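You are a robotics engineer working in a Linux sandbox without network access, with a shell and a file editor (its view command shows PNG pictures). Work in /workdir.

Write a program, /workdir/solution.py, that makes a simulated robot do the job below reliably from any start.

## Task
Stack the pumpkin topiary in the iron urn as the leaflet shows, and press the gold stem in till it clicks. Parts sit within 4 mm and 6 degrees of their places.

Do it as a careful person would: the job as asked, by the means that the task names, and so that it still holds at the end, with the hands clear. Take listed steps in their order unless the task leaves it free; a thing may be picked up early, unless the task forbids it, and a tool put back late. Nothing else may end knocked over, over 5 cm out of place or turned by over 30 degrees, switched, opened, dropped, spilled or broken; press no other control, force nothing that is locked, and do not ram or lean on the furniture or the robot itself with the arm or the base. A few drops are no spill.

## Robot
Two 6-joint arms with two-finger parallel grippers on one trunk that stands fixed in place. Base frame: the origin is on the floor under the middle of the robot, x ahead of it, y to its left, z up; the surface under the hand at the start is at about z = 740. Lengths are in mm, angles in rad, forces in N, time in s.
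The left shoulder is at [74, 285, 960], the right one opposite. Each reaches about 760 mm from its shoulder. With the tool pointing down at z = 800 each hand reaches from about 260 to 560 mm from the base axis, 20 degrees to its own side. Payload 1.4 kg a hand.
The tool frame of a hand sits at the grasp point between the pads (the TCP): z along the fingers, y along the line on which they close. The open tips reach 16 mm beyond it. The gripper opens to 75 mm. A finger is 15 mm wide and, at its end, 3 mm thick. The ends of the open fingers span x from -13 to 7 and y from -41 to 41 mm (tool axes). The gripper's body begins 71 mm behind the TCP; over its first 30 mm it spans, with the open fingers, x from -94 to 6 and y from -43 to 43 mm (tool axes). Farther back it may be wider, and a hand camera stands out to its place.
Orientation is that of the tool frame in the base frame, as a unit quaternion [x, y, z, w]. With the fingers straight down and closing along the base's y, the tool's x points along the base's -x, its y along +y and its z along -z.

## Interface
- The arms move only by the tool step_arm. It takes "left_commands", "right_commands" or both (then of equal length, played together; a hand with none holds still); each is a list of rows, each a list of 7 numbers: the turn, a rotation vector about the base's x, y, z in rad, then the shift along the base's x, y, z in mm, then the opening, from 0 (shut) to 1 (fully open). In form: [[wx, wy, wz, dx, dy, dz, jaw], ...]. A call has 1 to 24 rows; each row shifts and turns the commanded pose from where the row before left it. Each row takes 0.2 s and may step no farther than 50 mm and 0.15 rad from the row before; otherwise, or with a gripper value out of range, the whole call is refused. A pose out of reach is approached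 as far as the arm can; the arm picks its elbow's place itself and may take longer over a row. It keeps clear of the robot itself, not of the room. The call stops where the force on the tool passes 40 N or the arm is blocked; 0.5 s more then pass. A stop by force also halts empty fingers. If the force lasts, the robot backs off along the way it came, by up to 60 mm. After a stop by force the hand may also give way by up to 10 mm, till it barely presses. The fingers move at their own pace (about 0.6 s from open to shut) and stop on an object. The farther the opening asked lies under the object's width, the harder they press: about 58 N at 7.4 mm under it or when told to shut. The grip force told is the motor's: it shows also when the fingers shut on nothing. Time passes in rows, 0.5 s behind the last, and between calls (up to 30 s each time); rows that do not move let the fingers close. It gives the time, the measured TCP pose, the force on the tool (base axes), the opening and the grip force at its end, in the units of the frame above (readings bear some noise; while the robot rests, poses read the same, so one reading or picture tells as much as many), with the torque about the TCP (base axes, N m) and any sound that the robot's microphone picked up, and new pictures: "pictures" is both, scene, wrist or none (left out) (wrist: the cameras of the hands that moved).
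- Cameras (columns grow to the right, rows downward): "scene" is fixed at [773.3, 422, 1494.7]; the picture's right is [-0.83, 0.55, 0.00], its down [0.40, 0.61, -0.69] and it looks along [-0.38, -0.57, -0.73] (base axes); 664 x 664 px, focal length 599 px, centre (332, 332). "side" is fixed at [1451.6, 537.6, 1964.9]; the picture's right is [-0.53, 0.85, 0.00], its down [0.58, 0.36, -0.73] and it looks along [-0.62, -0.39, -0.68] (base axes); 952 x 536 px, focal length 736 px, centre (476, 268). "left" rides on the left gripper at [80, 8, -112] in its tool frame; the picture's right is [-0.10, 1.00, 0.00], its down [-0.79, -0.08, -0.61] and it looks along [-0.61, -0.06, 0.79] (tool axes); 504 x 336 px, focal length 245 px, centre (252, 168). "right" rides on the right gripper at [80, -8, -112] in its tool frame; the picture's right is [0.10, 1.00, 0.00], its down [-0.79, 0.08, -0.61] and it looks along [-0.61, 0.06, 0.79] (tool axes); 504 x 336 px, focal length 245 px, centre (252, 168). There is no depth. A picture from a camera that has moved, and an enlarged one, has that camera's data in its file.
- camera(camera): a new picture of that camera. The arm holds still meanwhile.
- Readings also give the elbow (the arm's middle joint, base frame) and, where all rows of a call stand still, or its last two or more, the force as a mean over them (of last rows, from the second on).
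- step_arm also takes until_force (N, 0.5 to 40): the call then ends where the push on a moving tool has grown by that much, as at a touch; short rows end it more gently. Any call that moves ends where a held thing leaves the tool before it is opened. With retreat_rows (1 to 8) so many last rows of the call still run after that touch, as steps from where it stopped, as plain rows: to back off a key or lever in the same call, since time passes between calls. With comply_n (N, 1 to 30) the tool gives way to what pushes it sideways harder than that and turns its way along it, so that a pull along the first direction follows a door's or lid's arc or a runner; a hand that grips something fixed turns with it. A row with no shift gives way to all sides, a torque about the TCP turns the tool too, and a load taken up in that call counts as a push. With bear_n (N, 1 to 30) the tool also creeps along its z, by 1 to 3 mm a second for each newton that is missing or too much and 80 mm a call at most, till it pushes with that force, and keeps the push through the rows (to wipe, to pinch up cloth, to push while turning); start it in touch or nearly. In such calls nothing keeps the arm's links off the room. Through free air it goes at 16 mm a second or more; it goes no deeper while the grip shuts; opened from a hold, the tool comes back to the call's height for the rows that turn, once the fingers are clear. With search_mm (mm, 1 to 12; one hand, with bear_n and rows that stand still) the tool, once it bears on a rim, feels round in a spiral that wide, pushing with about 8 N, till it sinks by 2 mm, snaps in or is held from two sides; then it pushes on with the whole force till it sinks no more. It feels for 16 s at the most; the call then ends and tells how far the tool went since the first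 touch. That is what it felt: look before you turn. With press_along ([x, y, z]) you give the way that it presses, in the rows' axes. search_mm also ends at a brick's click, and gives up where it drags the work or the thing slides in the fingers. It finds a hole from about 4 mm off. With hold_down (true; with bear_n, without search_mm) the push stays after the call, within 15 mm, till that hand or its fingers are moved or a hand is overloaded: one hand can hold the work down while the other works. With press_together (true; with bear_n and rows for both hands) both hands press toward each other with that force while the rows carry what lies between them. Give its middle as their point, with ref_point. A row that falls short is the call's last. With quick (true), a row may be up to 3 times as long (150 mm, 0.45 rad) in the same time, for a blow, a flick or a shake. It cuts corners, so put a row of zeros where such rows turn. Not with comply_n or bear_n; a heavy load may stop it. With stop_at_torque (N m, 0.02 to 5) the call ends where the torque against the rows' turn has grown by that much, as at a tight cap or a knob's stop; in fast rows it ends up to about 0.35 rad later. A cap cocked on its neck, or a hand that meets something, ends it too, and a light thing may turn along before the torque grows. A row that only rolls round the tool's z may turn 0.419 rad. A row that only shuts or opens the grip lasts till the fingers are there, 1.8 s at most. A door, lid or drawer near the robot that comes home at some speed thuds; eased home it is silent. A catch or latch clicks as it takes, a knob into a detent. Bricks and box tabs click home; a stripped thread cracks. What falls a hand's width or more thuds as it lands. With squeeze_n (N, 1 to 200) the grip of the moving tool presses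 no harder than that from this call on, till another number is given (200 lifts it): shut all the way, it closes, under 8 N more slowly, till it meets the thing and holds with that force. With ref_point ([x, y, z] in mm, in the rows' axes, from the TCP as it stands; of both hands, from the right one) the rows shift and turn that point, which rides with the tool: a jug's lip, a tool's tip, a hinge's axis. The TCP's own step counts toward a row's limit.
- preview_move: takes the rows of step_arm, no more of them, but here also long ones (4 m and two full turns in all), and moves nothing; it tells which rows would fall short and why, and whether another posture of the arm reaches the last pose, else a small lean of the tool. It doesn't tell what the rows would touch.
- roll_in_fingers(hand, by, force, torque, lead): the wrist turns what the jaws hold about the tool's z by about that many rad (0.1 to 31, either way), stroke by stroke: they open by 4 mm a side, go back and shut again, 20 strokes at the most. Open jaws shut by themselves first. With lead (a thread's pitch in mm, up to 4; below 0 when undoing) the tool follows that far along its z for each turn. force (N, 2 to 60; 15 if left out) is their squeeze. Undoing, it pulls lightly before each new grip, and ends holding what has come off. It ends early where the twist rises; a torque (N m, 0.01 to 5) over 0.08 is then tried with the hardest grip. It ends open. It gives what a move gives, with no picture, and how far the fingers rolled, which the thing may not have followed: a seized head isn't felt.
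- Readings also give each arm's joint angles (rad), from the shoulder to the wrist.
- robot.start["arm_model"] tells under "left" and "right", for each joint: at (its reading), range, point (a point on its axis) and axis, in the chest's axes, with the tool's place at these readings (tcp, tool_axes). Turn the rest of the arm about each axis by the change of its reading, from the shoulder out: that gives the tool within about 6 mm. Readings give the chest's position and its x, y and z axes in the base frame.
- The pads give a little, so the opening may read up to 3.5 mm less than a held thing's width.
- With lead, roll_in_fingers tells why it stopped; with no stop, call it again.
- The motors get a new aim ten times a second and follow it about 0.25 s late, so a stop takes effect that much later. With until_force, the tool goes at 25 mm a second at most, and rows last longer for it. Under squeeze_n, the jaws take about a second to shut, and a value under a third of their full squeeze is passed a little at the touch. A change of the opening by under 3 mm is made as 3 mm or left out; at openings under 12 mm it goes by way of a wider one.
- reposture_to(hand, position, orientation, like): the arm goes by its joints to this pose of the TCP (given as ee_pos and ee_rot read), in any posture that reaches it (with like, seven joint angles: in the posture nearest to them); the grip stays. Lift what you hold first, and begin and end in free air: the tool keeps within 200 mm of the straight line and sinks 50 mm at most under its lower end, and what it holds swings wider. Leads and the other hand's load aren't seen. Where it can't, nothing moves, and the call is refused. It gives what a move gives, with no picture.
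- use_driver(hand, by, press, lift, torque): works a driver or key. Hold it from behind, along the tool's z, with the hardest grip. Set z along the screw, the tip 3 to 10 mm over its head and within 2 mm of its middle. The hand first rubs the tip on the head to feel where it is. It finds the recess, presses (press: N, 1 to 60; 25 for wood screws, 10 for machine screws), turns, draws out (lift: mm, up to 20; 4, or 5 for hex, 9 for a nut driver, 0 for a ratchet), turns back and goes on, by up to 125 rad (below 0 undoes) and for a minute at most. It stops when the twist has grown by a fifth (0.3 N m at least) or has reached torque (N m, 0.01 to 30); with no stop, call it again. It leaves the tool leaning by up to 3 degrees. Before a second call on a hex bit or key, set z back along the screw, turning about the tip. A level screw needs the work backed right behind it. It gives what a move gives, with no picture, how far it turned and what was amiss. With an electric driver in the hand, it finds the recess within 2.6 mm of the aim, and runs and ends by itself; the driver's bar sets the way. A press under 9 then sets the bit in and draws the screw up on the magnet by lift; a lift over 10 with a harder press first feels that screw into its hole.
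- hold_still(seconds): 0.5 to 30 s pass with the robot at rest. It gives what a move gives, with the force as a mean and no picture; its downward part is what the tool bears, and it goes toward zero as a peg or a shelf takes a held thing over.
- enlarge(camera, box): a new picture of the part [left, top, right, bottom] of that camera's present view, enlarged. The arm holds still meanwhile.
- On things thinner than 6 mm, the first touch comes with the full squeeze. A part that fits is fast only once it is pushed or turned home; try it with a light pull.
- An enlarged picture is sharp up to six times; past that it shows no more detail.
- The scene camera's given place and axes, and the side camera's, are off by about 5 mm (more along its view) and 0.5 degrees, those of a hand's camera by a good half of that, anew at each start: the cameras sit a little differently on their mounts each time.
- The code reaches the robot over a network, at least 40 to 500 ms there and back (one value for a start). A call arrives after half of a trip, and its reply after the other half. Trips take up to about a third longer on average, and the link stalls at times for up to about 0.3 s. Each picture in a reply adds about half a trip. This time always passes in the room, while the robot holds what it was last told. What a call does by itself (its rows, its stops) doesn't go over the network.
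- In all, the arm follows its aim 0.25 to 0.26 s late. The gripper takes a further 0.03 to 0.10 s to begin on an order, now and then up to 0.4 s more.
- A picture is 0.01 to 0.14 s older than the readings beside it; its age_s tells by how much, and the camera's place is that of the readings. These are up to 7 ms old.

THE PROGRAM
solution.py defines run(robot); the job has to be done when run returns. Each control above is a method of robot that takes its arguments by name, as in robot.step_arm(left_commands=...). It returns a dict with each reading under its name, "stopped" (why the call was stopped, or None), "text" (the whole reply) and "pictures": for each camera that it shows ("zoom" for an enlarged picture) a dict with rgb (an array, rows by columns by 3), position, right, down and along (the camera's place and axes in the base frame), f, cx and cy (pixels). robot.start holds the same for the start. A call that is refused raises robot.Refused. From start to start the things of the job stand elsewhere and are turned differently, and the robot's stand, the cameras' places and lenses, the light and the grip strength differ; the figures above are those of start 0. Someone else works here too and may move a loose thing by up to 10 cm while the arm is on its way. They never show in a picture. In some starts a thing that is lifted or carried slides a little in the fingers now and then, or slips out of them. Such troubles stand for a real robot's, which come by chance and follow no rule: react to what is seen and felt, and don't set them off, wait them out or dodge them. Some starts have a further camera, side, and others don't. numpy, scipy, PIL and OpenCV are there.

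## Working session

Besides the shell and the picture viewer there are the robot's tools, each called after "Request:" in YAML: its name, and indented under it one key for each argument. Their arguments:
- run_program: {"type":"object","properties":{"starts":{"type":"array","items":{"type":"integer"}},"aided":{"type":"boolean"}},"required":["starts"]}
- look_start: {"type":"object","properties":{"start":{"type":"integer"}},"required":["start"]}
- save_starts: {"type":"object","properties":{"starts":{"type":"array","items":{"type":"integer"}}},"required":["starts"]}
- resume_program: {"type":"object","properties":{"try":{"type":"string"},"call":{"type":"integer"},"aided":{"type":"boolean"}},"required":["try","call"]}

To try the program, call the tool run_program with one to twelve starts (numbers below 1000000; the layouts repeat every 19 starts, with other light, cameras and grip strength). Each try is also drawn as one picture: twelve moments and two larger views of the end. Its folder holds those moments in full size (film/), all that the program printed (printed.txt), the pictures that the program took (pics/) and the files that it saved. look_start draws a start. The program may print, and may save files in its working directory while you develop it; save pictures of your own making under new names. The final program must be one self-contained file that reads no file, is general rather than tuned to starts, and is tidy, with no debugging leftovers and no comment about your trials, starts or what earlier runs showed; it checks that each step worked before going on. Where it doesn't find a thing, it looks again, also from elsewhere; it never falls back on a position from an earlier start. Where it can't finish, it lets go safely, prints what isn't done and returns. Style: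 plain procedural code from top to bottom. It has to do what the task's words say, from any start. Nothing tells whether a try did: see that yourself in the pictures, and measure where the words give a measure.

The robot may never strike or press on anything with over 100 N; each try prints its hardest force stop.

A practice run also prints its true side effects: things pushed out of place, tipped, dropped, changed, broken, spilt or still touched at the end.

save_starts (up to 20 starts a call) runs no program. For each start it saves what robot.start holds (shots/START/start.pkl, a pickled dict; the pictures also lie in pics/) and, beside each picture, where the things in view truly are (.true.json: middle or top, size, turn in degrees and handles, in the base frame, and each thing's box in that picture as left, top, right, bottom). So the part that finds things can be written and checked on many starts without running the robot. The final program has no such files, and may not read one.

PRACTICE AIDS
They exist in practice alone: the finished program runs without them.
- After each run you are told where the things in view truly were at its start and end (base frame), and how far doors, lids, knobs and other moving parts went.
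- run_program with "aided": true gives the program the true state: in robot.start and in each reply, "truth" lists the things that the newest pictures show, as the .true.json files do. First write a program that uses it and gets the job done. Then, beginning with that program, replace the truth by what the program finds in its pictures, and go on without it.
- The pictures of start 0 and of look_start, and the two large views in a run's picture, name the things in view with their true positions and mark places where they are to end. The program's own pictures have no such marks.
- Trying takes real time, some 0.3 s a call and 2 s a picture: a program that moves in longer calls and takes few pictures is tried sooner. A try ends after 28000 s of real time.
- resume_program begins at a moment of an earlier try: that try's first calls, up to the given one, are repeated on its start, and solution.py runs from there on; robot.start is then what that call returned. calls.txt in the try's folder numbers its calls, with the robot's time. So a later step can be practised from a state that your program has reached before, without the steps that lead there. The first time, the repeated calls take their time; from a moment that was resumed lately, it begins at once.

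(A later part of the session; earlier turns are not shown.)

```bash
cd /workdir && cat parts/3_estimate.py parts/4_vision.py
```

```text
# ---------------------------------------------------------------- the joint estimate

THINGS = tuple(MESHES)
CAMERAS = ("scene", "side", "left", "right")
TOOL = {hand: hand + " tool" for hand in SIDE}
UNKNOWNS = THINGS + CAMERAS + tuple(f"{hand} {part}" for hand in SIDE
                                    for part in ("base", "joints", "sag", "tool"))
SLOT = {name: slice(6 * i, 6 * i + 6) for i, name in enumerate(UNKNOWNS)}

now = {}        # the robot and its latest readings
lenses = {}     # camera -> the focal length, centre and size of its whole picture
poses = {}      # frame -> its pose in its parent; things that are not found yet have none
parents = {}    # frame -> the frame that carries it, or None for the room
errors = {}     # an arm's joint offsets, and how much its joints sag under weight
covariance = np.zeros((6 * len(UNKNOWNS),) * 2)


def doubt(across, along, tilt, turn):
    """Standard deviations of a pose: mm across and along z, degrees of tilt and of turn."""
    return np.array([across, across, along, tilt * DEG, tilt * DEG, turn * DEG])


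TOOL_PLAY = doubt(0.55, 0.55, 0.2, 0.2)


def loosen(name, deviations):
    covariance[SLOT[name], SLOT[name]] += np.diag(np.square(deviations))


def assume(name, local, parent, deviations):
    """Start a frame's estimate afresh."""
    poses[name], parents[name] = local, parent
    covariance[SLOT[name]] = covariance[:, SLOT[name]] = 0
    loosen(name, deviations)


def camera_pose(picture):
    u, _, v = np.linalg.svd(np.c_[picture["right"], picture["down"], picture["along"]])
    return pose(u @ v, picture["position"])


def read_pose(hand):
    return pose(Rotation.from_quat(now[hand + "_ee_rot"]).as_matrix(), now[hand + "_ee_pos"])


def read_joints(hand):
    """The joint angles as read; the tool's pose tells them with more digits than the list."""
    listed = np.array(now[hand + "_joint angles"])[[0, 1, 3, 4, 5, 6]] - (0, 0, 0, 0, np.pi / 2, 0)
    listed *= (-SIDE[hand], 1, 1, 1, SIDE[hand], SIDE[hand])
    solved = solve_joints(inv(shoulder(hand)) @ read_pose(hand))
    return solved if np.abs(solved - listed).max() < 0.03 else listed


def begin(robot):
    for table in (now, lenses, poses, parents, errors):
        table.clear()
    covariance[:] = 0
    now.update(robot.start, robot=robot)
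    for camera, picture in robot.start["pictures"].items():
        lenses[camera] = {"f": picture["f"], "centre": np.array([picture["cx"], picture["cy"]]),
                          "size": np.array(picture["rgb"].shape[1::-1])}
        if camera in SIDE:
            mount = inv(read_pose(camera)) @ camera_pose(picture)
            assume(camera, mount, TOOL[camera], doubt(3, 3.5, 0.35, 0.35))
        else:
            assume(camera, camera_pose(picture), None, doubt(6, 7, 0.5, 0.5))
    for hand in SIDE:
        assume(hand + " base", shoulder(hand), None, doubt(8, 8, 1.0, 0.5))
        assume(TOOL[hand], np.eye(4), hand + " base", TOOL_PLAY)
        errors[hand + " joints"], errors[hand + " sag"] = np.zeros(6), np.zeros(6)
        loosen(hand + " joints", np.array([1.2, 1.5, 1.5, 3, 2.5, 4.5]) * DEG)
        loosen(hand + " sag", np.array([0, 0.5, 0.5, 1, 1, 0]) * DEG)


def take_readings(reply):
    """Note a reply. What is known of a tool's play fades as the tool moves on."""
    before = {hand: read_pose(hand) for hand in SIDE}
    now.update(reply)
    for hand, tool in TOOL.items():
        step = gap(before[hand], read_pose(hand))
        moved = norm(step[:3]) + 250 * norm(step[3:])
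        if moved > 1:
            kept = np.exp(-moved / 200) * 0.97
            poses[tool] = nudged(np.eye(4), kept * gap(np.eye(4), poses[tool]))
            covariance[SLOT[tool]] *= kept
            covariance[:, SLOT[tool]] *= kept
            loosen(tool, TOOL_PLAY * np.sqrt(1 - kept ** 2))
    return reply


def joint_axes(links):
    return np.stack([links[..., i, :3, axis] for i, axis in enumerate(JOINT_AXES)], -2)


def levers(joints):
    """The lever of the gripper's weight about each joint, in units of 300 mm."""
    links = link_frames(joints)
    arms = carry(links[..., 6, :, :], [(-44, 0, -100)]) - links[..., :6, :3, 3]
    return np.cross(arms, joint_axes(links))[..., 2] / 300


def joint_error(hand, joints):
    return errors[hand + " joints"] + errors[hand + " sag"] * levers(joints)


def true_links(hand, joints):
    return poses[hand + " base"] @ link_frames(joints + joint_error(hand, joints))


def joints_for(hand, tool):
    """The joint readings at which the tool truly stands at this pose."""
    true = solve_joints(inv(poses[hand + " base"]) @ tool @ inv(poses[TOOL[hand]]))
    return true - joint_error(hand, true - errors[hand + " joints"])


def twist_of(parent, frame):
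    """How a frame's six unknowns move it in the room, as a twist about the room's origin."""
    axes = parent[:3, :3]
    return np.block([[axes, crossing(frame[:3, 3]) @ axes], [np.zeros((3, 3)), axes]])


def locate(name):
    """A frame's pose in the room, and its twist for a change of each unknown."""
    if name is None:
        return np.eye(4), np.zeros((6, len(covariance)))
    parent, twists = locate(parents[name])
    if name in TOOL.values():
        hand = name.split()[0]
        joints = read_joints(hand)
        links = true_links(hand, joints)
        axes, parent = joint_axes(links), links[6]
        twists[:, SLOT[hand + " joints"]] = np.c_[np.cross(links[:6, :3, 3], axes), axes].T
        twists[:, SLOT[hand + " sag"]] = twists[:, SLOT[hand + " joints"]] * levers(joints)
    frame = parent @ poses[name]
    twists[:, SLOT[name]] = twist_of(parent, frame)
    return frame, twists


def where(name):
    return locate(name)[0]


def relative(name, reference):
    """A frame's pose in another one, and the nudge it gets from a change of each unknown."""
    (frame, twists), (base, base_twists) = locate(name), locate(reference)
    return inv(base) @ frame, inv(twist_of(base, frame)) @ (twists - base_twists)


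def hand_over(name, parent):
    """From now on the thing moves with another parent; it stays where it is."""
    poses[name], nudges = relative(name, parent)
    parents[name] = parent
    covariance[SLOT[name]] = nudges @ covariance
    covariance[:, SLOT[name]] = covariance @ nudges.T


def absorb(name, reference, seen, weight, pull, noise):
    """Take in a measured relative pose, given by its fit's normal equations at `seen`."""
    applied = np.zeros(len(covariance))
    for _ in range(3):
        expected, nudges = relative(name, reference)
        spread = covariance @ nudges.T
        soften = inv(np.eye(6) + weight @ (nudges @ spread + noise))
        total = spread @ soften @ (weight @ (gap(expected, seen) + nudges @ applied) + pull)
        for frame in poses:
            poses[frame] = nudged(poses[frame], (total - applied)[SLOT[frame]])
        for key in errors:
            errors[key] += (total - applied)[SLOT[key]]
        applied = total
    learned = spread @ soften @ weight @ spread.T
    covariance[:] -= (learned + learned.T) / 2


def found():
    return [name for name in THINGS if name in poses and parents[name] in (None, *poses)]


def balls_at(hand, joints, balls):
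    """The centres of an arm's balls in the room, for one posture or a stack of them."""
    frames = true_links(hand, joints)[..., balls[:, 0].astype(int), :, :]
    return (frames[..., :3, :3] @ balls[:, 1:4, None])[..., 0] + frames[..., :3, 3]


# ---------------------------------------------------------------- pictures

# Hues as (log red/green, log blue/green), counted from a neutral grey.
GREY_FROM_TABLE = np.array([0.11, -0.08])
HUES = {"urn": (-0.08, -0.4), "red": (0.75, -0.21), "yellow": (0.2, -0.66),
        "brown": (0.3, -0.27), "orange": (0.53, -0.57), "green": (-0.11, -0.24),
        "gold": (0.22, -0.48), "wood": (0.19, -0.33)}


def snapshot(camera, box=None):
    """A new picture, whole or enlarged, prepared for edges and colours."""
    if box is None:
        shot = take_readings(now["robot"].camera(camera=camera))["pictures"][camera]
    else:
        shot = take_readings(now["robot"].enlarge(camera=camera, box=box))["pictures"]["zoom"]
    logs = np.log(cv2.GaussianBlur(shot["rgb"].astype(np.float32), (0, 0), 0.8) + 12)
    light = logs.mean(2, keepdims=True)
    picture = {"camera": camera, "f": shot["f"], "centre": np.array([shot["cx"], shot["cy"]]),
               "size": np.array(logs.shape[1::-1]), "contrast": 2 * logs - 1.4 * light,
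               "colour": np.dstack([logs[..., ::2] - logs[..., 1:2], light]), "tints": {}}
    if "table" not in lenses[camera]:
        colours = picture["colour"].reshape(-1, 3)
        blue = colours[:, 1] - colours[:, 0]
        lenses[camera]["table"] = np.median(colours[blue > np.percentile(blue, 93) - 0.06], 0)
    picture["colour"] -= lenses[camera]["table"]
    return picture


def paint_of(name):
    first = name.split()[0]
    return ("dark" if name in TOOL.values() else "white" if first in ("white", "leaflet")
            else first if first in HUES else "wood")


def tint(picture, paint):
    """For each pixel, how well it matches a colour, from 0 to 1."""
    if paint not in picture["tints"]:
        hue, light = picture["colour"][..., :2] - GREY_FROM_TABLE, picture["colour"][..., 2]
        if paint in HUES:
            a, b = HUES[paint]
            length = np.hypot(a, b)
            misfit = np.hypot((hue @ (a, b) / length ** 2 - 1) / 0.3,
                              hue @ (b, -a) / length / (0.03 + 0.07 * length))
        elif paint == "white":
            misfit = np.hypot(norm(hue - (0.03, -0.06), axis=2) / 0.06, np.minimum(light, 0) / 0.3)
        elif paint == "dark":
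            misfit = np.hypot(norm(hue, axis=2) / 0.1, np.maximum(light + 0.8, 0) / 0.2)
        else:
            misfit = norm(hue + GREY_FROM_TABLE, axis=2) / 0.04
        picture["tints"][paint] = np.minimum(1.6 * np.exp(-misfit ** 2 / 2), 1).astype(np.float32)
    return picture["tints"][paint]


def project(lens, points):
    return points[..., :2] / np.maximum(points[..., 2:], 1) * lens["f"] + lens["centre"]


def in_view(lens, pixels, border=0):
    return ((pixels > border) & (pixels < lens["size"] - border)).all(-1)


def sample(image, pixels):
    """The image's values at an array (rows, columns, 2) of places."""
    return cv2.remap(image, (pixels - 0.5).astype(np.float32), None, cv2.INTER_LINEAR)


def mesh_of(name):
    return MESHES[name] if name in MESHES else fingers_mesh(now[name.split()[0] + "_opening"])


def scenery(camera):
    """All that can block a camera's view, in its frame: named meshes, and the arms' balls."""
    into = inv(where(camera))
    solids = [(name, mesh_of(name), into @ where(name)) for name in found() + list(TOOL.values())]
    solids += [(None, GRIPPER_BODY, into @ where(tool)) for tool in TOOL.values()]
    solids.append((None, PLATFORM_MESH, into @ PLATFORM))
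    balls = []
    for hand in SIDE:
        thick = arm_balls(hand, 0)
        thick = thick[thick[:, 4] > 30]
        balls.append(np.c_[carry(into, balls_at(hand, read_joints(hand), thick)), thick[:, 4]])
    return [(name, carry(frame, mesh["points"]), mesh["faces"])
            for name, mesh, frame in solids], np.vstack(balls)


def pass_balls(points, balls):
    """Which of the sight lines to these points run through one of the balls."""
    share = np.clip(points @ balls[:, :3].T / (points ** 2).sum(1, keepdims=True), 0, 1)
    return (norm(share[..., None] * points[:, None] - balls[:, :3], axis=2) < balls[:, 3]).any(1)


def pass_mesh(points, corners, faces):
    """Which of the sight lines to these points run through a mesh."""
    middle = corners.mean(0)
    near = pass_balls(points, np.r_[middle, norm(corners - middle, axis=1).max()][None])
    if near.any():
        triangles = corners[faces]
        duals = np.cross(triangles[:, [1, 2, 0]], triangles[:, [2, 0, 1]])
        volume = (triangles[:, 0] * duals[:, 0]).sum(1)
        duals = (duals[volume < 0] / volume[volume < 0, None, None]).astype(np.float32)
        a, b, c = (points[near].astype(np.float32) @ duals[:, i].T for i in range(3))
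        near[near] = ((a > 0) & (b > 0) & (c > 0) & (a + b + c > 1)).any(1)
    return near


def outline(picture, name, seen, blockers):
    """Points on the visible outline of a thing at a pose in the camera's frame, or None."""
    mesh = mesh_of(name)
    corners = carry(seen, mesh["points"])
    pixels = project(picture, corners)
    if corners[:, 2].min() < 20 or not in_view(picture, pixels).any():
        return None
    a, b, c = pixels[mesh["faces"]].transpose(1, 2, 0)
    front = (b - a)[0] * (c - a)[1] < (b - a)[1] * (c - a)[0]
    first, second = front[mesh["edges"][:, 2:]].T
    drawn = (first != second) | (mesh["crease"] & first)
    ends = np.where(first[:, None], mesh["edges"][:, :2], mesh["edges"][:, 1::-1])[drawn]
    runs = pixels[ends[:, 1]] - pixels[ends[:, 0]]
    lengths = norm(runs, axis=1) + 1e-9
    pitch = max(2.5, lengths.sum() / 320)
    marks = np.arange(pitch / 2, lengths.sum(), pitch)
    edge = np.searchsorted(np.cumsum(lengths), marks)
    share = ((np.cumsum(lengths)[edge] - marks) / lengths[edge])[:, None]
    points = corners[ends[edge, 0]] * share + corners[ends[edge, 1]] * (1 - share)
    normals = np.c_[-runs[edge, 1], runs[edge, 0]] / lengths[edge, None]
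    probes = (points + np.c_[0.03 * normals, np.zeros(len(edge))]) * (1 - 1 / points[:, 2:])
    shown = ~pass_mesh(probes, corners, mesh["faces"])
    possible = shown.sum()
    shown &= in_view(picture, project(picture, points), 4) & ~pass_balls(probes, blockers[1])
    for other, other_corners, faces in blockers[0]:
        if other != name and shown.any():
            shown[shown] = ~pass_mesh(probes[shown], other_corners, faces)
    if shown.sum() < max(16, 0.15 * possible):
        return None
    return {"points": carry(inv(seen), points[shown]), "normals": normals[shown],
            "paint": mesh["paint"][drawn][edge][shown], "share": shown.sum() / possible}


def search(picture, name, line, expected, spread):
    """Slide the outline over the picture to where it best encloses the thing's colour."""
    points = carry(expected, line["points"])
    middle = points.mean(0)
    scale = picture["f"] / middle[2]
    to_pixels = scale * np.c_[np.eye(2), -middle[:2] / middle[2]]
    to_pixels = np.c_[to_pixels, -to_pixels @ crossing(middle - expected[:3, 3])]
    cell = max(1.0, 0.7 * scale)
    blur = to_pixels @ spread @ to_pixels.T
    reach = int(min(3.5 * np.sqrt(np.diag(blur).max()) / cell, 110))
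    if line["paint"].sum() < 12 or reach < 3:
        return 0.0, expected
    inset = max(1.5, 2.0 * scale)
    pad = reach + 4
    small = cv2.resize(tint(picture, paint_of(name)), None, fx=1 / cell, fy=1 / cell,
                       interpolation=cv2.INTER_AREA)
    small = np.pad(small, pad)
    pixels, normals = project(picture, points)[line["paint"]], line["normals"][line["paint"]]
    score = np.zeros((2 * reach + 1,) * 2, np.float32)
    for sign in (1, -1):
        for u, v in ((pixels - sign * inset * normals) / cell).astype(int) + pad - reach:
            score += sign / len(pixels) * small[v:v + len(score), u:u + len(score)]
    offsets = cell * np.c_[tuple(grid(*[np.arange(-reach, reach + 1)] * 2)[::-1])]
    settle = inv(blur + np.eye(2) * cell ** 2 / 4)
    score = score.ravel() - 0.01 * (offsets @ settle * offsets).sum(1)
    best = score.argmax()
    return score[best], nudged(expected, spread @ to_pixels.T @ settle @ offsets[best])


def find_edges(picture, pixels, normals, width):
    """The offset along each normal to the likeliest edge, and how clear that edge is."""
    steps = np.arange(-int(2.5 * width + 4), int(2.5 * width + 4) + 1.0)
    lines = pixels[:, None] + normals[:, None] * steps[:, None]
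    sideways = (normals[:, ::-1] * (-1, 1))[:, None]
    profile = sum(sample(picture["contrast"], lines + k * sideways) for k in (-1.2, 0, 1.2)) / 3
    slope = norm(profile[:, 2:] - profile[:, :-2], axis=2)
    before, peak, after = slope[:, :-2], slope[:, 1:-1], slope[:, 2:]
    merit = np.minimum(peak, 0.5) * (peak > before) * (peak >= after)
    merit = merit * np.exp(-(steps[2:-2] / width) ** 2 / 2)
    best = np.arange(len(pixels)), merit.argmax(1)
    fine = (before - after)[best] / (2 * (before + after - 2 * peak)[best] - 1e-9)
    return steps[2:-2][best[1]] + np.clip(fine, -0.5, 0.5), np.clip(merit[best] / 0.13 - 0.3, 0, 1)


def fit_outline(picture, name, seen, expected, spread, blockers):
    """Draw a thing's outline onto the picture's edges; tells how well it lies there."""
    scale = picture["f"] / seen[2, 3]
    size = np.ptp(mesh_of(name)["points"], axis=0).max()
    final = max(0.9, 0.3 * scale)
    first = scale * (0.7 + size / 2 * np.sqrt(np.diag(spread)[3:].max()))
    for count, width in enumerate(np.geomspace(np.clip(first, 2 * final, 12), final, 8)):
        if count in (0, 4):
            line = outline(picture, name, seen, blockers)
            if line is None:
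                return None
        points, normals = carry(seen, line["points"]), line["normals"]
        pixels = project(picture, points)
        offset, clarity = find_edges(picture, pixels, normals, 1.3 * width)
        push = np.c_[normals, -(normals * points[:, :2]).sum(1) / points[:, 2]]
        push *= picture["f"] / points[:, 2:]
        rows = np.c_[push, np.cross(points - seen[:3, 3], push)]
        trust = clarity / (width ** 2 + offset ** 2) * min(1, 150 / len(offset))
        weight, pull = rows.T @ (rows * trust[:, None]), rows.T @ (trust * offset)
        linearised, so_far = seen, gap(expected, seen)
        total = spread @ np.linalg.solve(np.eye(6) + weight @ spread, pull + weight @ so_far)
        seen = nudged(expected, total)
    inside = (pixels - max(1.5, 1.5 * scale) * normals)[line["paint"]]
    colour = sample(tint(picture, paint_of(name)), inside[None]).mean() if len(inside) > 11 else 1
    support = (clarity * np.exp(-(offset / final) ** 2 / 2)).mean()
    return {"support": support, "colour": colour, "merit": support + 0.5 * min(colour, 0.4),
            "surprise": total @ np.linalg.solve(spread, total), "share": line["share"],
            "measured": (linearised, weight, pull)}


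def model_noise(picture, name, seen):
    """What no fit gets rid of: slight errors of shape, which look most like depth and tilt."""
    distance = norm(seen[:3, 3])
    along = np.outer(seen[:3, 3], seen[:3, 3]) / distance ** 2
    slip = 0.1 + 0.15 * distance / picture["f"]
    share = slip / np.cbrt(np.ptp(mesh_of(name)["points"], axis=0).prod())
    noise = np.diag([slip ** 2] * 3 + [(0.003 + share) ** 2] * 3)
    noise[:3, :3] += along * (2 * distance * share) ** 2
    noise[3:, 3:] += (np.eye(3) - along) * (3 * share) ** 2
    return noise


def best_fit(picture, name, guesses, slack, blockers):
    """The best fit of a thing's outline near any of the guesses, given extra slack; or None."""
    before, starts, fits = poses[name], [], []
    for guess in guesses:
        poses[name] = guess
        expected, nudges = relative(name, picture["camera"])
        line = outline(picture, name, expected, blockers)
        if line is not None:
            noise, own = model_noise(picture, name, expected), nudges[:, SLOT[name]] * slack
            spread = nudges @ covariance @ nudges.T + own @ own.T + noise
            starts.append((*search(picture, name, line, expected, spread),
                           expected, spread, guess, noise))
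    poses[name] = before
    for _, seen, expected, spread, guess, noise in sorted(starts, key=lambda start: -start[0])[:6]:
        fit = fit_outline(picture, name, seen, expected, spread, blockers)
        if fit:
            fits.append({**fit, "guess": guess, "noise": noise, "slack": slack})
    return max(fits, key=lambda fit: fit["merit"] - (fit["surprise"] > 30), default=None)


def freedom(name):
    """How far a thing may shift unnoticed: in the fingers, on a support or on the table."""
    if name in TOOL.values():
        return TOOL_PLAY
    if parents[name] in TOOL.values():
        return doubt(2, 2, 7, 7)
    if parents[name]:
        return doubt(0.8, 0.5, 1.2, 5)
    return doubt(3, 0.5, 8, 8) if kind(name) in ("stem", "dowel") else doubt(2.5, 0, 0, 4)


def accept(picture, name, fit):
    poses[name] = fit["guess"]
    loosen(name, fit["slack"])
    absorb(name, picture["camera"], *fit["measured"], fit["noise"])


def sight(picture, name):
    """Look for a thing where it is expected, and refine the estimate by it if it is there."""
    blockers = scenery(picture["camera"])
    fit = best_fit(picture, name, [poses[name]], np.zeros(6), blockers)
    if fit and (fit["surprise"] > 12 or fit["support"] < 0.6):
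        shifted = best_fit(picture, name, [poses[name]], freedom(name), blockers)
        if fit["surprise"] > 12 or (shifted and shifted["support"] > fit["support"] + 0.1):
            fit = shifted
    if not fit or fit["merit"] < 0.6 + 0.05 * fit["slack"].any() or fit["surprise"] > 25:
        return False
    accept(picture, name, fit)
    return True


def sight_all(picture, last=()):
    """Refine the estimate by all the things that show large enough; returns their names."""
    into, sizes = inv(where(picture["camera"])), {}
    for name in found():
        pixels = project(picture, carry(into @ where(name), MESHES[name]["points"]))
        if name != "leaflet" and in_view(picture, pixels).mean() > 0.25:
            sizes[name] = np.ptp(pixels, axis=0).max()
    order = sorted(sizes, key=lambda name: (name in last, -sizes[name]))
    return {name for name in order if sizes[name] > 28 and sight(picture, name)}


def box_around(camera, points, margin):
    """The part of a camera's view that shows these points with a margin in mm, or None."""
    lens, points = lenses[camera], carry(inv(where(camera)), points)
    pixels = project(lens, points)
    if points[:, 2].min() < 20 or in_view(lens, pixels).mean() < 0.3:
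        return None
    scale = lens["f"] / points[:, 2].mean()
    half = np.ptp(pixels, axis=0) / 2 + margin * scale
    half = lens["size"] / 2 * min(1, max((2 * half / lens["size"]).max(), 1 / 6, scale / 5))
    middle = np.clip((pixels.min(0) + pixels.max(0)) / 2, half, lens["size"] - half)
    return [int(value) for value in np.r_[middle - half, middle + half].round()]


def look(camera, *names, margin=15):
    """Take a close picture of these things and refine the estimate; returns what was seen."""
    points = np.vstack([carry(where(name), MESHES[name]["points"]) for name in names])
    box = box_around(camera, points, margin)
    return set() if box is None else sight_all(snapshot(camera, box), names)
```

```bash
cd /workdir && cat parts/5_find.py parts/6_plan.py
```

```text
# ---------------------------------------------------------------- finding things

SYMMETRY = {"urn": 90 * DEG, "collar": 60 * DEG, "pumpkin": 36 * DEG, "holder": 180 * DEG,
            "rest": 0, "dowel": 0, "stem": 180 * DEG}


def kind(name):
    return name.split()[-1]


def attitudes(name):
    """The ways a thing rests on a table at the origin, and the turn after which each repeats."""
    if kind(name) == "stem":
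        return [(shift(0, 11 * side, 9.6) @ spin(X, side * 105.5 * DEG) @ spin(Z, side * 30 * DEG),
                 360 * DEG) for side in (1, -1)]
    if kind(name) == "dowel":
        return [(shift(0, 23.5, 4.9) @ spin(X, 90 * DEG), 180 * DEG)]
    return [(np.eye(4), SYMMETRY[kind(name)])]


def resting_poses(name):
    """Poses near enough to any way that the thing may rest, and the doubt about each."""
    small = kind(name) in ("stem", "dowel")
    rests = [spin(Z, yaw) @ attitude for attitude, period in attitudes(name)
             for yaw in np.arange(0, max(period - 0.01, 0.01), (20 if small else 12) * DEG)]
    if kind(name) == "stem":
        return rests, doubt(15, 0.7, 6, 10)
    return rests, doubt(15, 0.15, 0.15, 8 if len(rests) > 1 else 0.1)


def candidates(picture, name):
    """Places on the table where the picture shows a patch of the thing's colour and size."""
    into, colour = inv(where(picture["camera"])), tint(picture, paint_of(name)).copy()
    for other in found():
        points = carry(into @ where(other), MESHES[other]["points"])
        if points[:, 2].min() > 20:
            hull = cv2.convexHull(project(picture, points).astype(np.int32))
            cv2.fillConvexPoly(colour, hull, 0)
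            cv2.polylines(colour, [hull], True, 0, 3)
    radius, height = {"urn": (40, 95), "collar": (45, 3), "pumpkin": (28, 25), "holder": (50, 18),
                      "rest": (20, 12), "dowel": (13, 5), "stem": (13, 7)}[kind(name)]
    xs, ys = np.arange(100, 900, 2.5), np.arange(-750, 750, 2.5)
    spots = np.c_[(*grid(xs, ys), np.full(len(xs) * len(ys), TABLE + height))]
    plan = sample(colour, project(picture, carry(into, spots)).reshape(len(xs), len(ys), 2))
    score = (cv2.GaussianBlur(plan, (0, 0), 0.55 * radius / 2.5)
             - cv2.GaussianBlur(plan, (0, 0), 1.2 * radius / 2.5))
    peaks = (score == cv2.dilate(score, np.ones((15, 15)))) & (score > max(0.1, score.max() / 3))
    return spots[peaks.ravel()][np.argsort(-score[peaks])[:3]]


def seek(picture, name):
    """Find a thing anew in a whole picture, checking each candidate on an enlarged one."""
    camera = picture["camera"]
    poses.pop(name, None)
    rests, deviations = resting_poses(name)
    for x, y, _ in candidates(picture, name):
        guesses = [shift(x, y, TABLE) @ rest for rest in rests]
        points = np.vstack([carry(guess, MESHES[name]["points"][::3]) for guess in guesses])
        box = box_around(camera, points, 25)
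        if box is not None:
            close = snapshot(camera, box)
            assume(name, guesses[0], None, deviations)
            fit = best_fit(close, name, guesses, np.zeros(6), scenery(camera))
            if fit and fit["support"] > 0.55 and fit["colour"] > 0.35 and fit["surprise"] < 30:
                accept(close, name, fit)
                return True
            del poses[name]
    return False


def leaflet_places():
    x, y, turn = grid(np.arange(300, 1000, 15), np.arange(-700, 700, 20), np.arange(-45, 46, 5))
    return shift(x, y, TABLE) @ spin(Z, np.arctan2(y, x) / 2 + (turn - 90) * DEG)


def leaflet_evidence(picture, places):
    """How well the picture shows a white board, with table around its foot, at each place."""
    across, up = grid(np.linspace(-195, 195, 7), (12, 60, 150, 260))
    board = carry(LEAFLET_FACE, np.c_[across, 0 * up, up])
    around = np.r_[np.c_[np.linspace(-195, 195, 7), np.full(7, -18), np.zeros(7)],
                   carry(LEAFLET_FACE, [(x, 0, z) for x in (-230, 230) for z in (5, 40, 80, 120)])]
    white, blue = tint(picture, "white"), tint(picture, "table")
    frames, evidence = (inv(where(picture["camera"])) @ places).astype(np.float32), 0
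    for points, votes in ((board, 0.5 * white - 2 * blue), (around, blue - white)):
        pixels = project(picture, carry(frames, points.astype(np.float32)))
        u, v = np.moveaxis(np.clip(pixels, 0, picture["size"] - 1).astype(int), -1, 0)
        evidence = evidence + (cv2.blur(votes, (3, 3))[v, u] * in_view(picture, pixels)).sum(1)
    return evidence


# ---------------------------------------------------------------- room to move

FINGER_BALLS = 30
random = np.random.default_rng(0)


def extent(name):
    """A thing's greatest radius, and the heights of its foot and its top."""
    points = MESHES[name]["points"]
    return norm(points[:, :2], axis=1).max(), points[:, 2].min(), points[:, 2].max()


def prism(frame, bottom, top, radius=0.0, half_x=0.0, half_y=0.0):
    """An upright box with rounded sides: a cylinder, or a plain box."""
    return inv(frame @ shift(0, 0, (bottom + top) / 2)), (half_x, half_y, (top - bottom) / 2, radius)


def bulk(name):
    frame, (radius, foot, top) = where(name), extent(name)
    if name == "leaflet":
        return [prism(frame @ LEAFLET_FACE, -5, 310, 10, 210, 0),
                prism(frame @ shift(0, 135, 0), 0, 140, 10, 210, 65)]
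    return {"urn": [prism(frame, 0, top, 50), prism(frame, 0, 15, 0, 42, 42)],
            "collar": [prism(frame, 0, 2.8, radius), prism(frame, 0, top, 18.2)],
            "pumpkin": [prism(frame, 0, top, 0.8 * radius), prism(frame, 0, 0.85 * top, radius)],
            "holder": [prism(frame, 0, top, 0, 80, 25)],
            "stem": [prism(frame @ shift(2, 0, 0), foot, top, 10, 2)],
            }.get(kind(name), [prism(frame, foot, top, radius)])


def distances(points, prisms):
    """How far each point is from the nearest of the prisms."""
    points = points.astype(np.float32)
    nearest = np.full(points.shape[:-1], 999, np.float32)
    for frame, (half_x, half_y, half_z, radius) in prisms:
        x, y, z = np.moveaxis(np.abs(carry(frame.astype(np.float32), points)), -1, 0)
        out = np.hypot(np.maximum(x - half_x, 0), np.maximum(y - half_y, 0)) - radius
        nearest = np.minimum(nearest, np.hypot(np.maximum(out, 0), np.maximum(z - half_z, 0)))
    return nearest


def held(hand):
    return next((name for name in found() if parents[name] == TOOL[hand]), None)


def surroundings(hand, ignore=None):
    """The prisms of the things and the other arm's balls, as this arm has to avoid them."""
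    other = OTHER[hand]
    balls = arm_balls(other, now[other + "_opening"])
    balls = balls[balls[:, 4] > 4]
    return ([piece for name in found() if name not in (ignore, held(hand)) for piece in bulk(name)],
            balls_at(other, read_joints(other), balls), balls[:, 4])


def load_balls(hand):
    """Balls that cover what the hand holds."""
    name = held(hand)
    if name is None:
        return np.zeros((0, 5))
    radius, foot, top = extent(name)
    if kind(name) == "collar":
        angle = np.arange(12) * 30 * DEG
        centres, size = np.c_[np.cos(angle), np.sin(angle), 0 * angle] * (radius - 6) + (0, 0, 3), 6
    elif kind(name) == "pumpkin":
        centres, size = [(0, 0, top / 2)], radius
    else:
        size = min(radius, 10)
        centres = [(0, 0, z) for z in np.linspace(foot + size / 2, top - size / 2, 4)]
    return np.array([(6, *centre, size) for centre in carry(poses[name], centres)])


def clearances(hand, joints, balls, around):
    """For a stack of postures: each ball's centre, and its room to all but the table."""
    prisms, others, other_sizes = around
    centres, outer = balls_at(hand, joints, balls), balls[:, 0] >= 3
    room = distances(centres, prisms)
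    squares = (centres ** 2).sum(-1)[..., None] + (others ** 2).sum(-1) - 2 * centres @ others.T
    room = np.minimum(room, (np.sqrt(np.abs(squares)) - other_sizes).min(-1))
    # The robot keeps clear of itself by its readings, so both those and the true pose count.
    stand = [prism(PLATFORM, -30, 30, 0, 120, 430), prism(shift(-40), 870, 1600, 35)]
    column = [prism(shoulder(hand), -90, 40, 48)]
    links = shoulder(hand) @ link_frames(joints)
    frames = links[:, balls[:, 0].astype(int)]
    as_read = (frames[..., :3, :3] @ balls[:, 1:4, None])[..., 0] + frames[..., :3, 3]
    as_true = carry(shoulder(hand) @ inv(poses[hand + " base"]), centres)
    for points in (as_read, as_true):
        room = np.minimum(room, distances(points, stand) - 2)
        upper_arm = distances(carry(inv(links[:, 1]), points), [prism(shift(), 0, UPPER_ARM, 40)])
        own = np.minimum(distances(points, column), upper_arm)
        room = np.where(outer, np.minimum(room, own), room)
    return centres, room - balls[:, 4]


def find_path(hand, goal, direct):
    """Postures from the present one to the goal with room between them, or None."""
    start, around = read_joints(hand), surroundings(hand)
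    balls = np.r_[arm_balls(hand, now[hand + "_opening"]), load_balls(hand)]

    def room_at(joints):
        centres, room = clearances(hand, joints, balls, around)
        return centres, np.minimum(room, centres[..., 2] - balls[:, 4] - TABLE)

    ends, end_room = room_at(np.array([start, goal]))

    def roomy(joints):
        """Near the two ends the arm may be about as close to things as it is there."""
        centres, room = room_at(joints)
        away = norm(centres - ends[:, None], axis=-1)
        allowed = np.minimum(0.8 * end_room[:, None], 15) - 2 + 0.08 * away
        return (room > np.minimum(allowed.min(0), 22)).all(1)

    def length(a, b):
        return np.abs(b - a) @ (450, 450, 350, 200, 170, 110)

    def free(a, b):
        return roomy(np.linspace(a, b, int(length(a, b) / 22) + 2)).all()

    if direct and free(start, goal):
        return [start, goal]
    vias = start + random.beta(0.5, 0.5, (1500, 1)) * (goal - start)
    vias += random.normal((0, -0.2, 0, 0, 0, 0), 0.4, (1500, 6)) * random.uniform(0.15, 1.3, (1500, 1))
    vias = vias[spare(vias) > 0.03]
    vias = vias[roomy(vias)][:300]
    trees = [[start]], [[goal]]
    vias = vias[np.argsort(length(start, vias) + length(vias, goal))]
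    for count, via in enumerate(np.r_[vias[:180:3], vias]):
        joins = []
        for tree in trees:
            near = tree[:1] + sorted(tree[1:], key=lambda path: length(path[-1], via))[:2 * (count > 60)]
            joins.append(next((path + [via] for path in near if free(path[-1], via)), None))
            tree += [joins[-1]] * bool(joins[-1])
        if all(joins):
            path, short = joins[0] + joins[1][-2::-1], [0]
            while short[-1] < len(path) - 1:
                last, skips = short[-1], range(len(path) - 1, short[-1] + 1, -1)
                short.append(next((i for i in skips if i - last < len(path) - 1
                                   and free(path[last], path[i])), last + 1))
            return [path[i] for i in short]
    return None


def strain(joints):
    """The cost of a posture: near a joint's limit, or with the wrist far off straight."""
    margins = np.minimum(joints - JOINT_LOW, JOINT_HIGH - joints)
    cost = (np.clip(1 - margins / 0.35, 0, None) ** 2).sum(-1)
    cost += 0.3 * joints[..., 4] ** 2 + 0.1 * joints[..., 5] ** 2
    return np.where(spare(joints) > 0.03, cost, np.inf)


def cheapest(costs, count):
    return np.argsort(costs)[:min(count, np.isfinite(costs).sum())]


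def viewpoints(hand, target, keep_off):
    """High postures on the arm's own side, best first, from which its camera sees the target."""
    spots = random.uniform((170, 60, 980), (520, 650, 1280), (5000, 3)) * (1, SIDE[hand], 1)
    ray = target - spots
    frames = (shift(*spots.T) @ spin(Z, np.arctan2(ray[:, 1], ray[:, 0]))
              @ spin(Y, np.arctan2(norm(ray[:, :2], axis=1), ray[:, 2]))
              @ spin(Z, np.pi / 2 + random.uniform(-1.2, 1.2, len(ray))) @ spin(X, -19 * DEG))
    joints = joints_for(hand, frames @ inv(poses[hand]))
    balls = np.r_[arm_balls(hand, FULL_OPENING), load_balls(hand)]
    aside = np.minimum(-SIDE[hand] * ray[:, 1] - 300, SIDE[hand] * spots[:, 1] - 260)
    costs = strain(joints) + norm(ray, axis=1) / 400 + spots[:, 2] / 500 + np.maximum(-aside, 0) / 100
    joints = joints[cheapest(costs, 900)]
    if len(joints):
        centres, room = clearances(hand, joints, balls, surroundings(hand))
        apart = norm(centres[..., :2] - target[:2], axis=-1) - balls[:, 4]
        joints = joints[(room.min(1) > 36) & (apart.min(1) > keep_off)
                        & ((centres[..., 2] - balls[:, 4]).min(1) > TABLE + 130)]
    return joints


# ---------------------------------------------------------------- choosing grasps

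def grip_width(name):
    return {"dowel": 9.8, "collar": 36.0, "stem": 13.0}.get(kind(name), 2 * extent(name)[0])


def open_width(name):
    return min(FULL_OPENING, grip_width(name) + (12 if kind(name) == "stem" else 18))


def hover_height(name):
    return 0.5 * extent(name)[2] + 33 if kind(name) == "pumpkin" else 40.0


def grasps(hand, name):
    """Tool poses in the thing's frame that pinch it across its axis, each with a cost."""
    slopes, cants, depths = np.arange(-60, 95, 4), [0], [10.0]
    if kind(name) == "pumpkin":
        slopes, cants, depths = np.arange(-60, 95, 6), [-26, -14, 0, 14, 26], [5.0]
    elif kind(name) != "collar":
        slopes, depths = np.arange(-150, 155, 5), [8.5, 11, 13.5]
    azimuth, slope, cant, depth = grid(np.arange(0, 360, 9) * DEG, slopes * DEG,
                                       np.array(cants) * DEG, depths)
    height = {"dowel": 32.0, "stem": 12.5, "pumpkin": extent(name)[2] / 2 + 1,
              "collar": 4.4 + 5.5 * np.cos(slope) + 6 * np.abs(np.sin(slope))}[kind(name)]
    tools = (shift(0, 0, height) @ spin(Z, azimuth) @ spin(X, cant) @ spin(Y, -slope) @ DOWN
             @ shift(-0.5, 0, -depth))
    liked = 70 * DEG if kind(name) == "stem" else 27 * DEG
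    costs = (slope - liked) ** 2 + 12 * cant ** 2 + 0.15 * (depth - depths[0])
    for grasp in now["failed"].get((hand, name), ()):
        costs += 0.5 * np.exp(-((tools - grasp)[:, :3, :3] ** 2).sum((1, 2)) / 0.4)
    return tools, costs


def way_out(tools, height):
    """Where open fingers withdraw to: up, and back along the tool."""
    return shift(0, 0, 0.6 * height) @ tools @ shift(0, 0, -0.6 * height)


def pick_stations(name, tools):
    return [tools, shift(0, 0, hover_height(name) / 2) @ tools,
            shift(0, 0, hover_height(name)) @ tools]


def place_stations(name, tools, entry):
    return [tools, shift(0, 0, entry + 14) @ tools, way_out(tools, hover_height(name))]


def station_costs(hand, name, stations, around=None):
    """The cost of bringing the hand to each row of stations; room counts if `around` is given."""
    cost, postures = np.zeros(len(stations[0])), []
    closing = np.abs(stations[0][:, 2, 1])
    cost[closing > 0.45] = np.inf
    if kind(name) in ("dowel", "stem"):
        cost += 25 * closing ** 2
    for tools in stations:
        usable = np.isfinite(cost)
        postures.append(np.zeros((len(cost), 6)))
        postures[-1][usable] = joints_for(hand, tools[usable])
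        cost[usable] += strain(postures[-1][usable]) / len(stations)
    for joints in postures if around else ():
        usable = np.isfinite(cost)
        if usable.any():
            balls = arm_balls(hand, open_width(name))
            centres, room = clearances(hand, joints[usable], balls, around)
            over_table = centres[..., 2] - balls[:, 4] - TABLE
            # A fingertip that touches the table at first rises again as the fingers shut.
            over_table[:, :FINGER_BALLS] += 4 * closing[usable, None]
            wide = np.minimum(room, over_table)[:, FINGER_BALLS:].min(1)
            fine = room[:, :FINGER_BALLS].min(1)
            tight = np.clip(1 - wide / 25, 0, 1) ** 2 + np.clip(1 - fine / 6, 0, 1) ** 2
            blocked = np.minimum(room, over_table).min(1) < 0.4
            cost[usable] += np.where(blocked, np.inf, tight)
    return cost


def placing_costs(hand, name, tools, seats, entry, around):
    """For each grasp: the cost of putting the thing at the best of the seats, and that seat."""
    frames, penalties = seats
    targets = frames[:, None] @ tools
    rough = station_costs(hand, name, place_stations(name, targets.reshape(-1, 4, 4), entry))
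    best = (rough.reshape(len(frames), -1) + penalties[:, None]).argmin(0)
    stations = place_stations(name, targets[best, np.arange(len(tools))], entry)
    return station_costs(hand, name, stations, around) + penalties[best], frames[best]


def picking_costs(hand, name, start, tools, costs, around):
    """The grasps' costs with that of the pick added; only the likeliest are checked for room."""
    rough = costs + station_costs(hand, name, pick_stations(name, start @ tools))
    usable, total = cheapest(rough, 1500), np.full(len(costs), np.inf)
    if len(usable):
        stations = pick_stations(name, start @ tools[usable])
        total[usable] = costs[usable] + station_costs(hand, name, stations, around)
    return total


def seats_at(name, frame, lax=False):
    """The poses that the leaflet allows at a place, and if lax slightly worse ones; with costs."""
    yaws = np.arange(0, 359 * DEG, SYMMETRY[kind(name)] or 20 * DEG)
    exact = frame @ spin(Z, yaws)
    if not lax:
        return exact, np.zeros(len(exact))
    yaw, toward = grid(yaws, np.arange(0, 360, 45) * DEG)
    tilted = frame @ spin(Z, toward) @ spin(Y, 3 * DEG) @ spin(Z, yaw - toward)
    turned = frame @ spin(Z, np.arange(7, 360, 15) * DEG)
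    return np.r_[exact, tilted, turned], np.repeat([0, 2, 6], [len(exact), len(tilted), len(turned)])


def free_spots(name, count):
    """Poses at which the thing could rest on a free part of the table, among the others."""
    spots = random.uniform(now["area"].min_bound, now["area"].max_bound, (30 * count, 2))
    inside = (np.c_[spots, np.ones(len(spots))] @ now["area"].equations.T < 0).all(1)
    spots = np.c_[spots, np.full(len(spots), TABLE + 10)][inside]
    others = [piece for other in found() if other != name for piece in bulk(other)]
    spots = spots[distances(spots, others) > max(extent(name)[0], 25) + 20][:count]
    rests = np.array([attitude for attitude, _ in attitudes(name)])
    return (shift(spots[:, 0], spots[:, 1], TABLE) @ spin(Z, random.uniform(0, 2 * np.pi, len(spots)))
            @ rests[random.integers(len(rests), size=len(spots))])


def best_transfer(name, seats, entry):
    """The best single grasp that takes the thing to a seat, as (cost, hand, grasp, None)."""
    plans = [(np.inf, None, None, None)]
    for hand in SIDE:
        (tools, costs), around = grasps(hand, name), surroundings(hand, name)
        picking = picking_costs(hand, name, where(name), tools, costs, around)
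        usable = cheapest(picking, 900)
        if len(usable):
            total = picking[usable] + placing_costs(hand, name, tools[usable], seats, entry, around)[0]
            plans.append((total.min(), hand, tools[usable[total.argmin()]], None))
    return min(plans, key=lambda plan: plan[0])


def best_detour(name, seats, entry):
    """The best way to lay the thing down for a better grasp, as (cost, hand, grasp, spot)."""
    spots = free_spots(name, 160)
    onward, plans = np.full(len(spots), np.inf), [(np.inf, None, None, None)]
    for hand in SIDE:
        (tools, costs), around = grasps(hand, name), surroundings(hand, name)
        placing = costs + placing_costs(hand, name, tools, seats, entry, around)[0]
        usable = random.permutation(cheapest(placing, 1200))[:250]
        for i, spot in enumerate(spots if len(usable) else ()):
            total = picking_costs(hand, name, spot, tools[usable], placing[usable], around)
            onward[i] = min(onward[i], total.min())
    for hand in SIDE:
        (tools, costs), around = grasps(hand, name), surroundings(hand, name)
        picking = picking_costs(hand, name, where(name), tools, 0.3 * costs, around)
        usable = cheapest(picking, 200)
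        for i in cheapest(onward, 40 if len(usable) else 0):
            there = (spots[i:i + 1], np.zeros(1))
            total = picking[usable] + placing_costs(hand, name, tools[usable], there, 0, around)[0]
            plans.append((onward[i] + total.min() / 2 + 0.8, hand, tools[usable[total.argmin()]], spots[i]))
    return min(plans, key=lambda plan: plan[0])


def best_plan(name, place, entry):
    """The next move that brings the thing toward its place; its cost is infinite if there is none."""
    plan = best_transfer(name, seats_at(name, place), entry)
    for planner, lax, limit in ((best_detour, False, 2.5), (best_transfer, True, 4), (best_detour, True, 9)):
        if plan[0] > limit:
            plan = min(plan, planner(name, seats_at(name, place, lax), entry), key=lambda plan: plan[0])
    return plan
```

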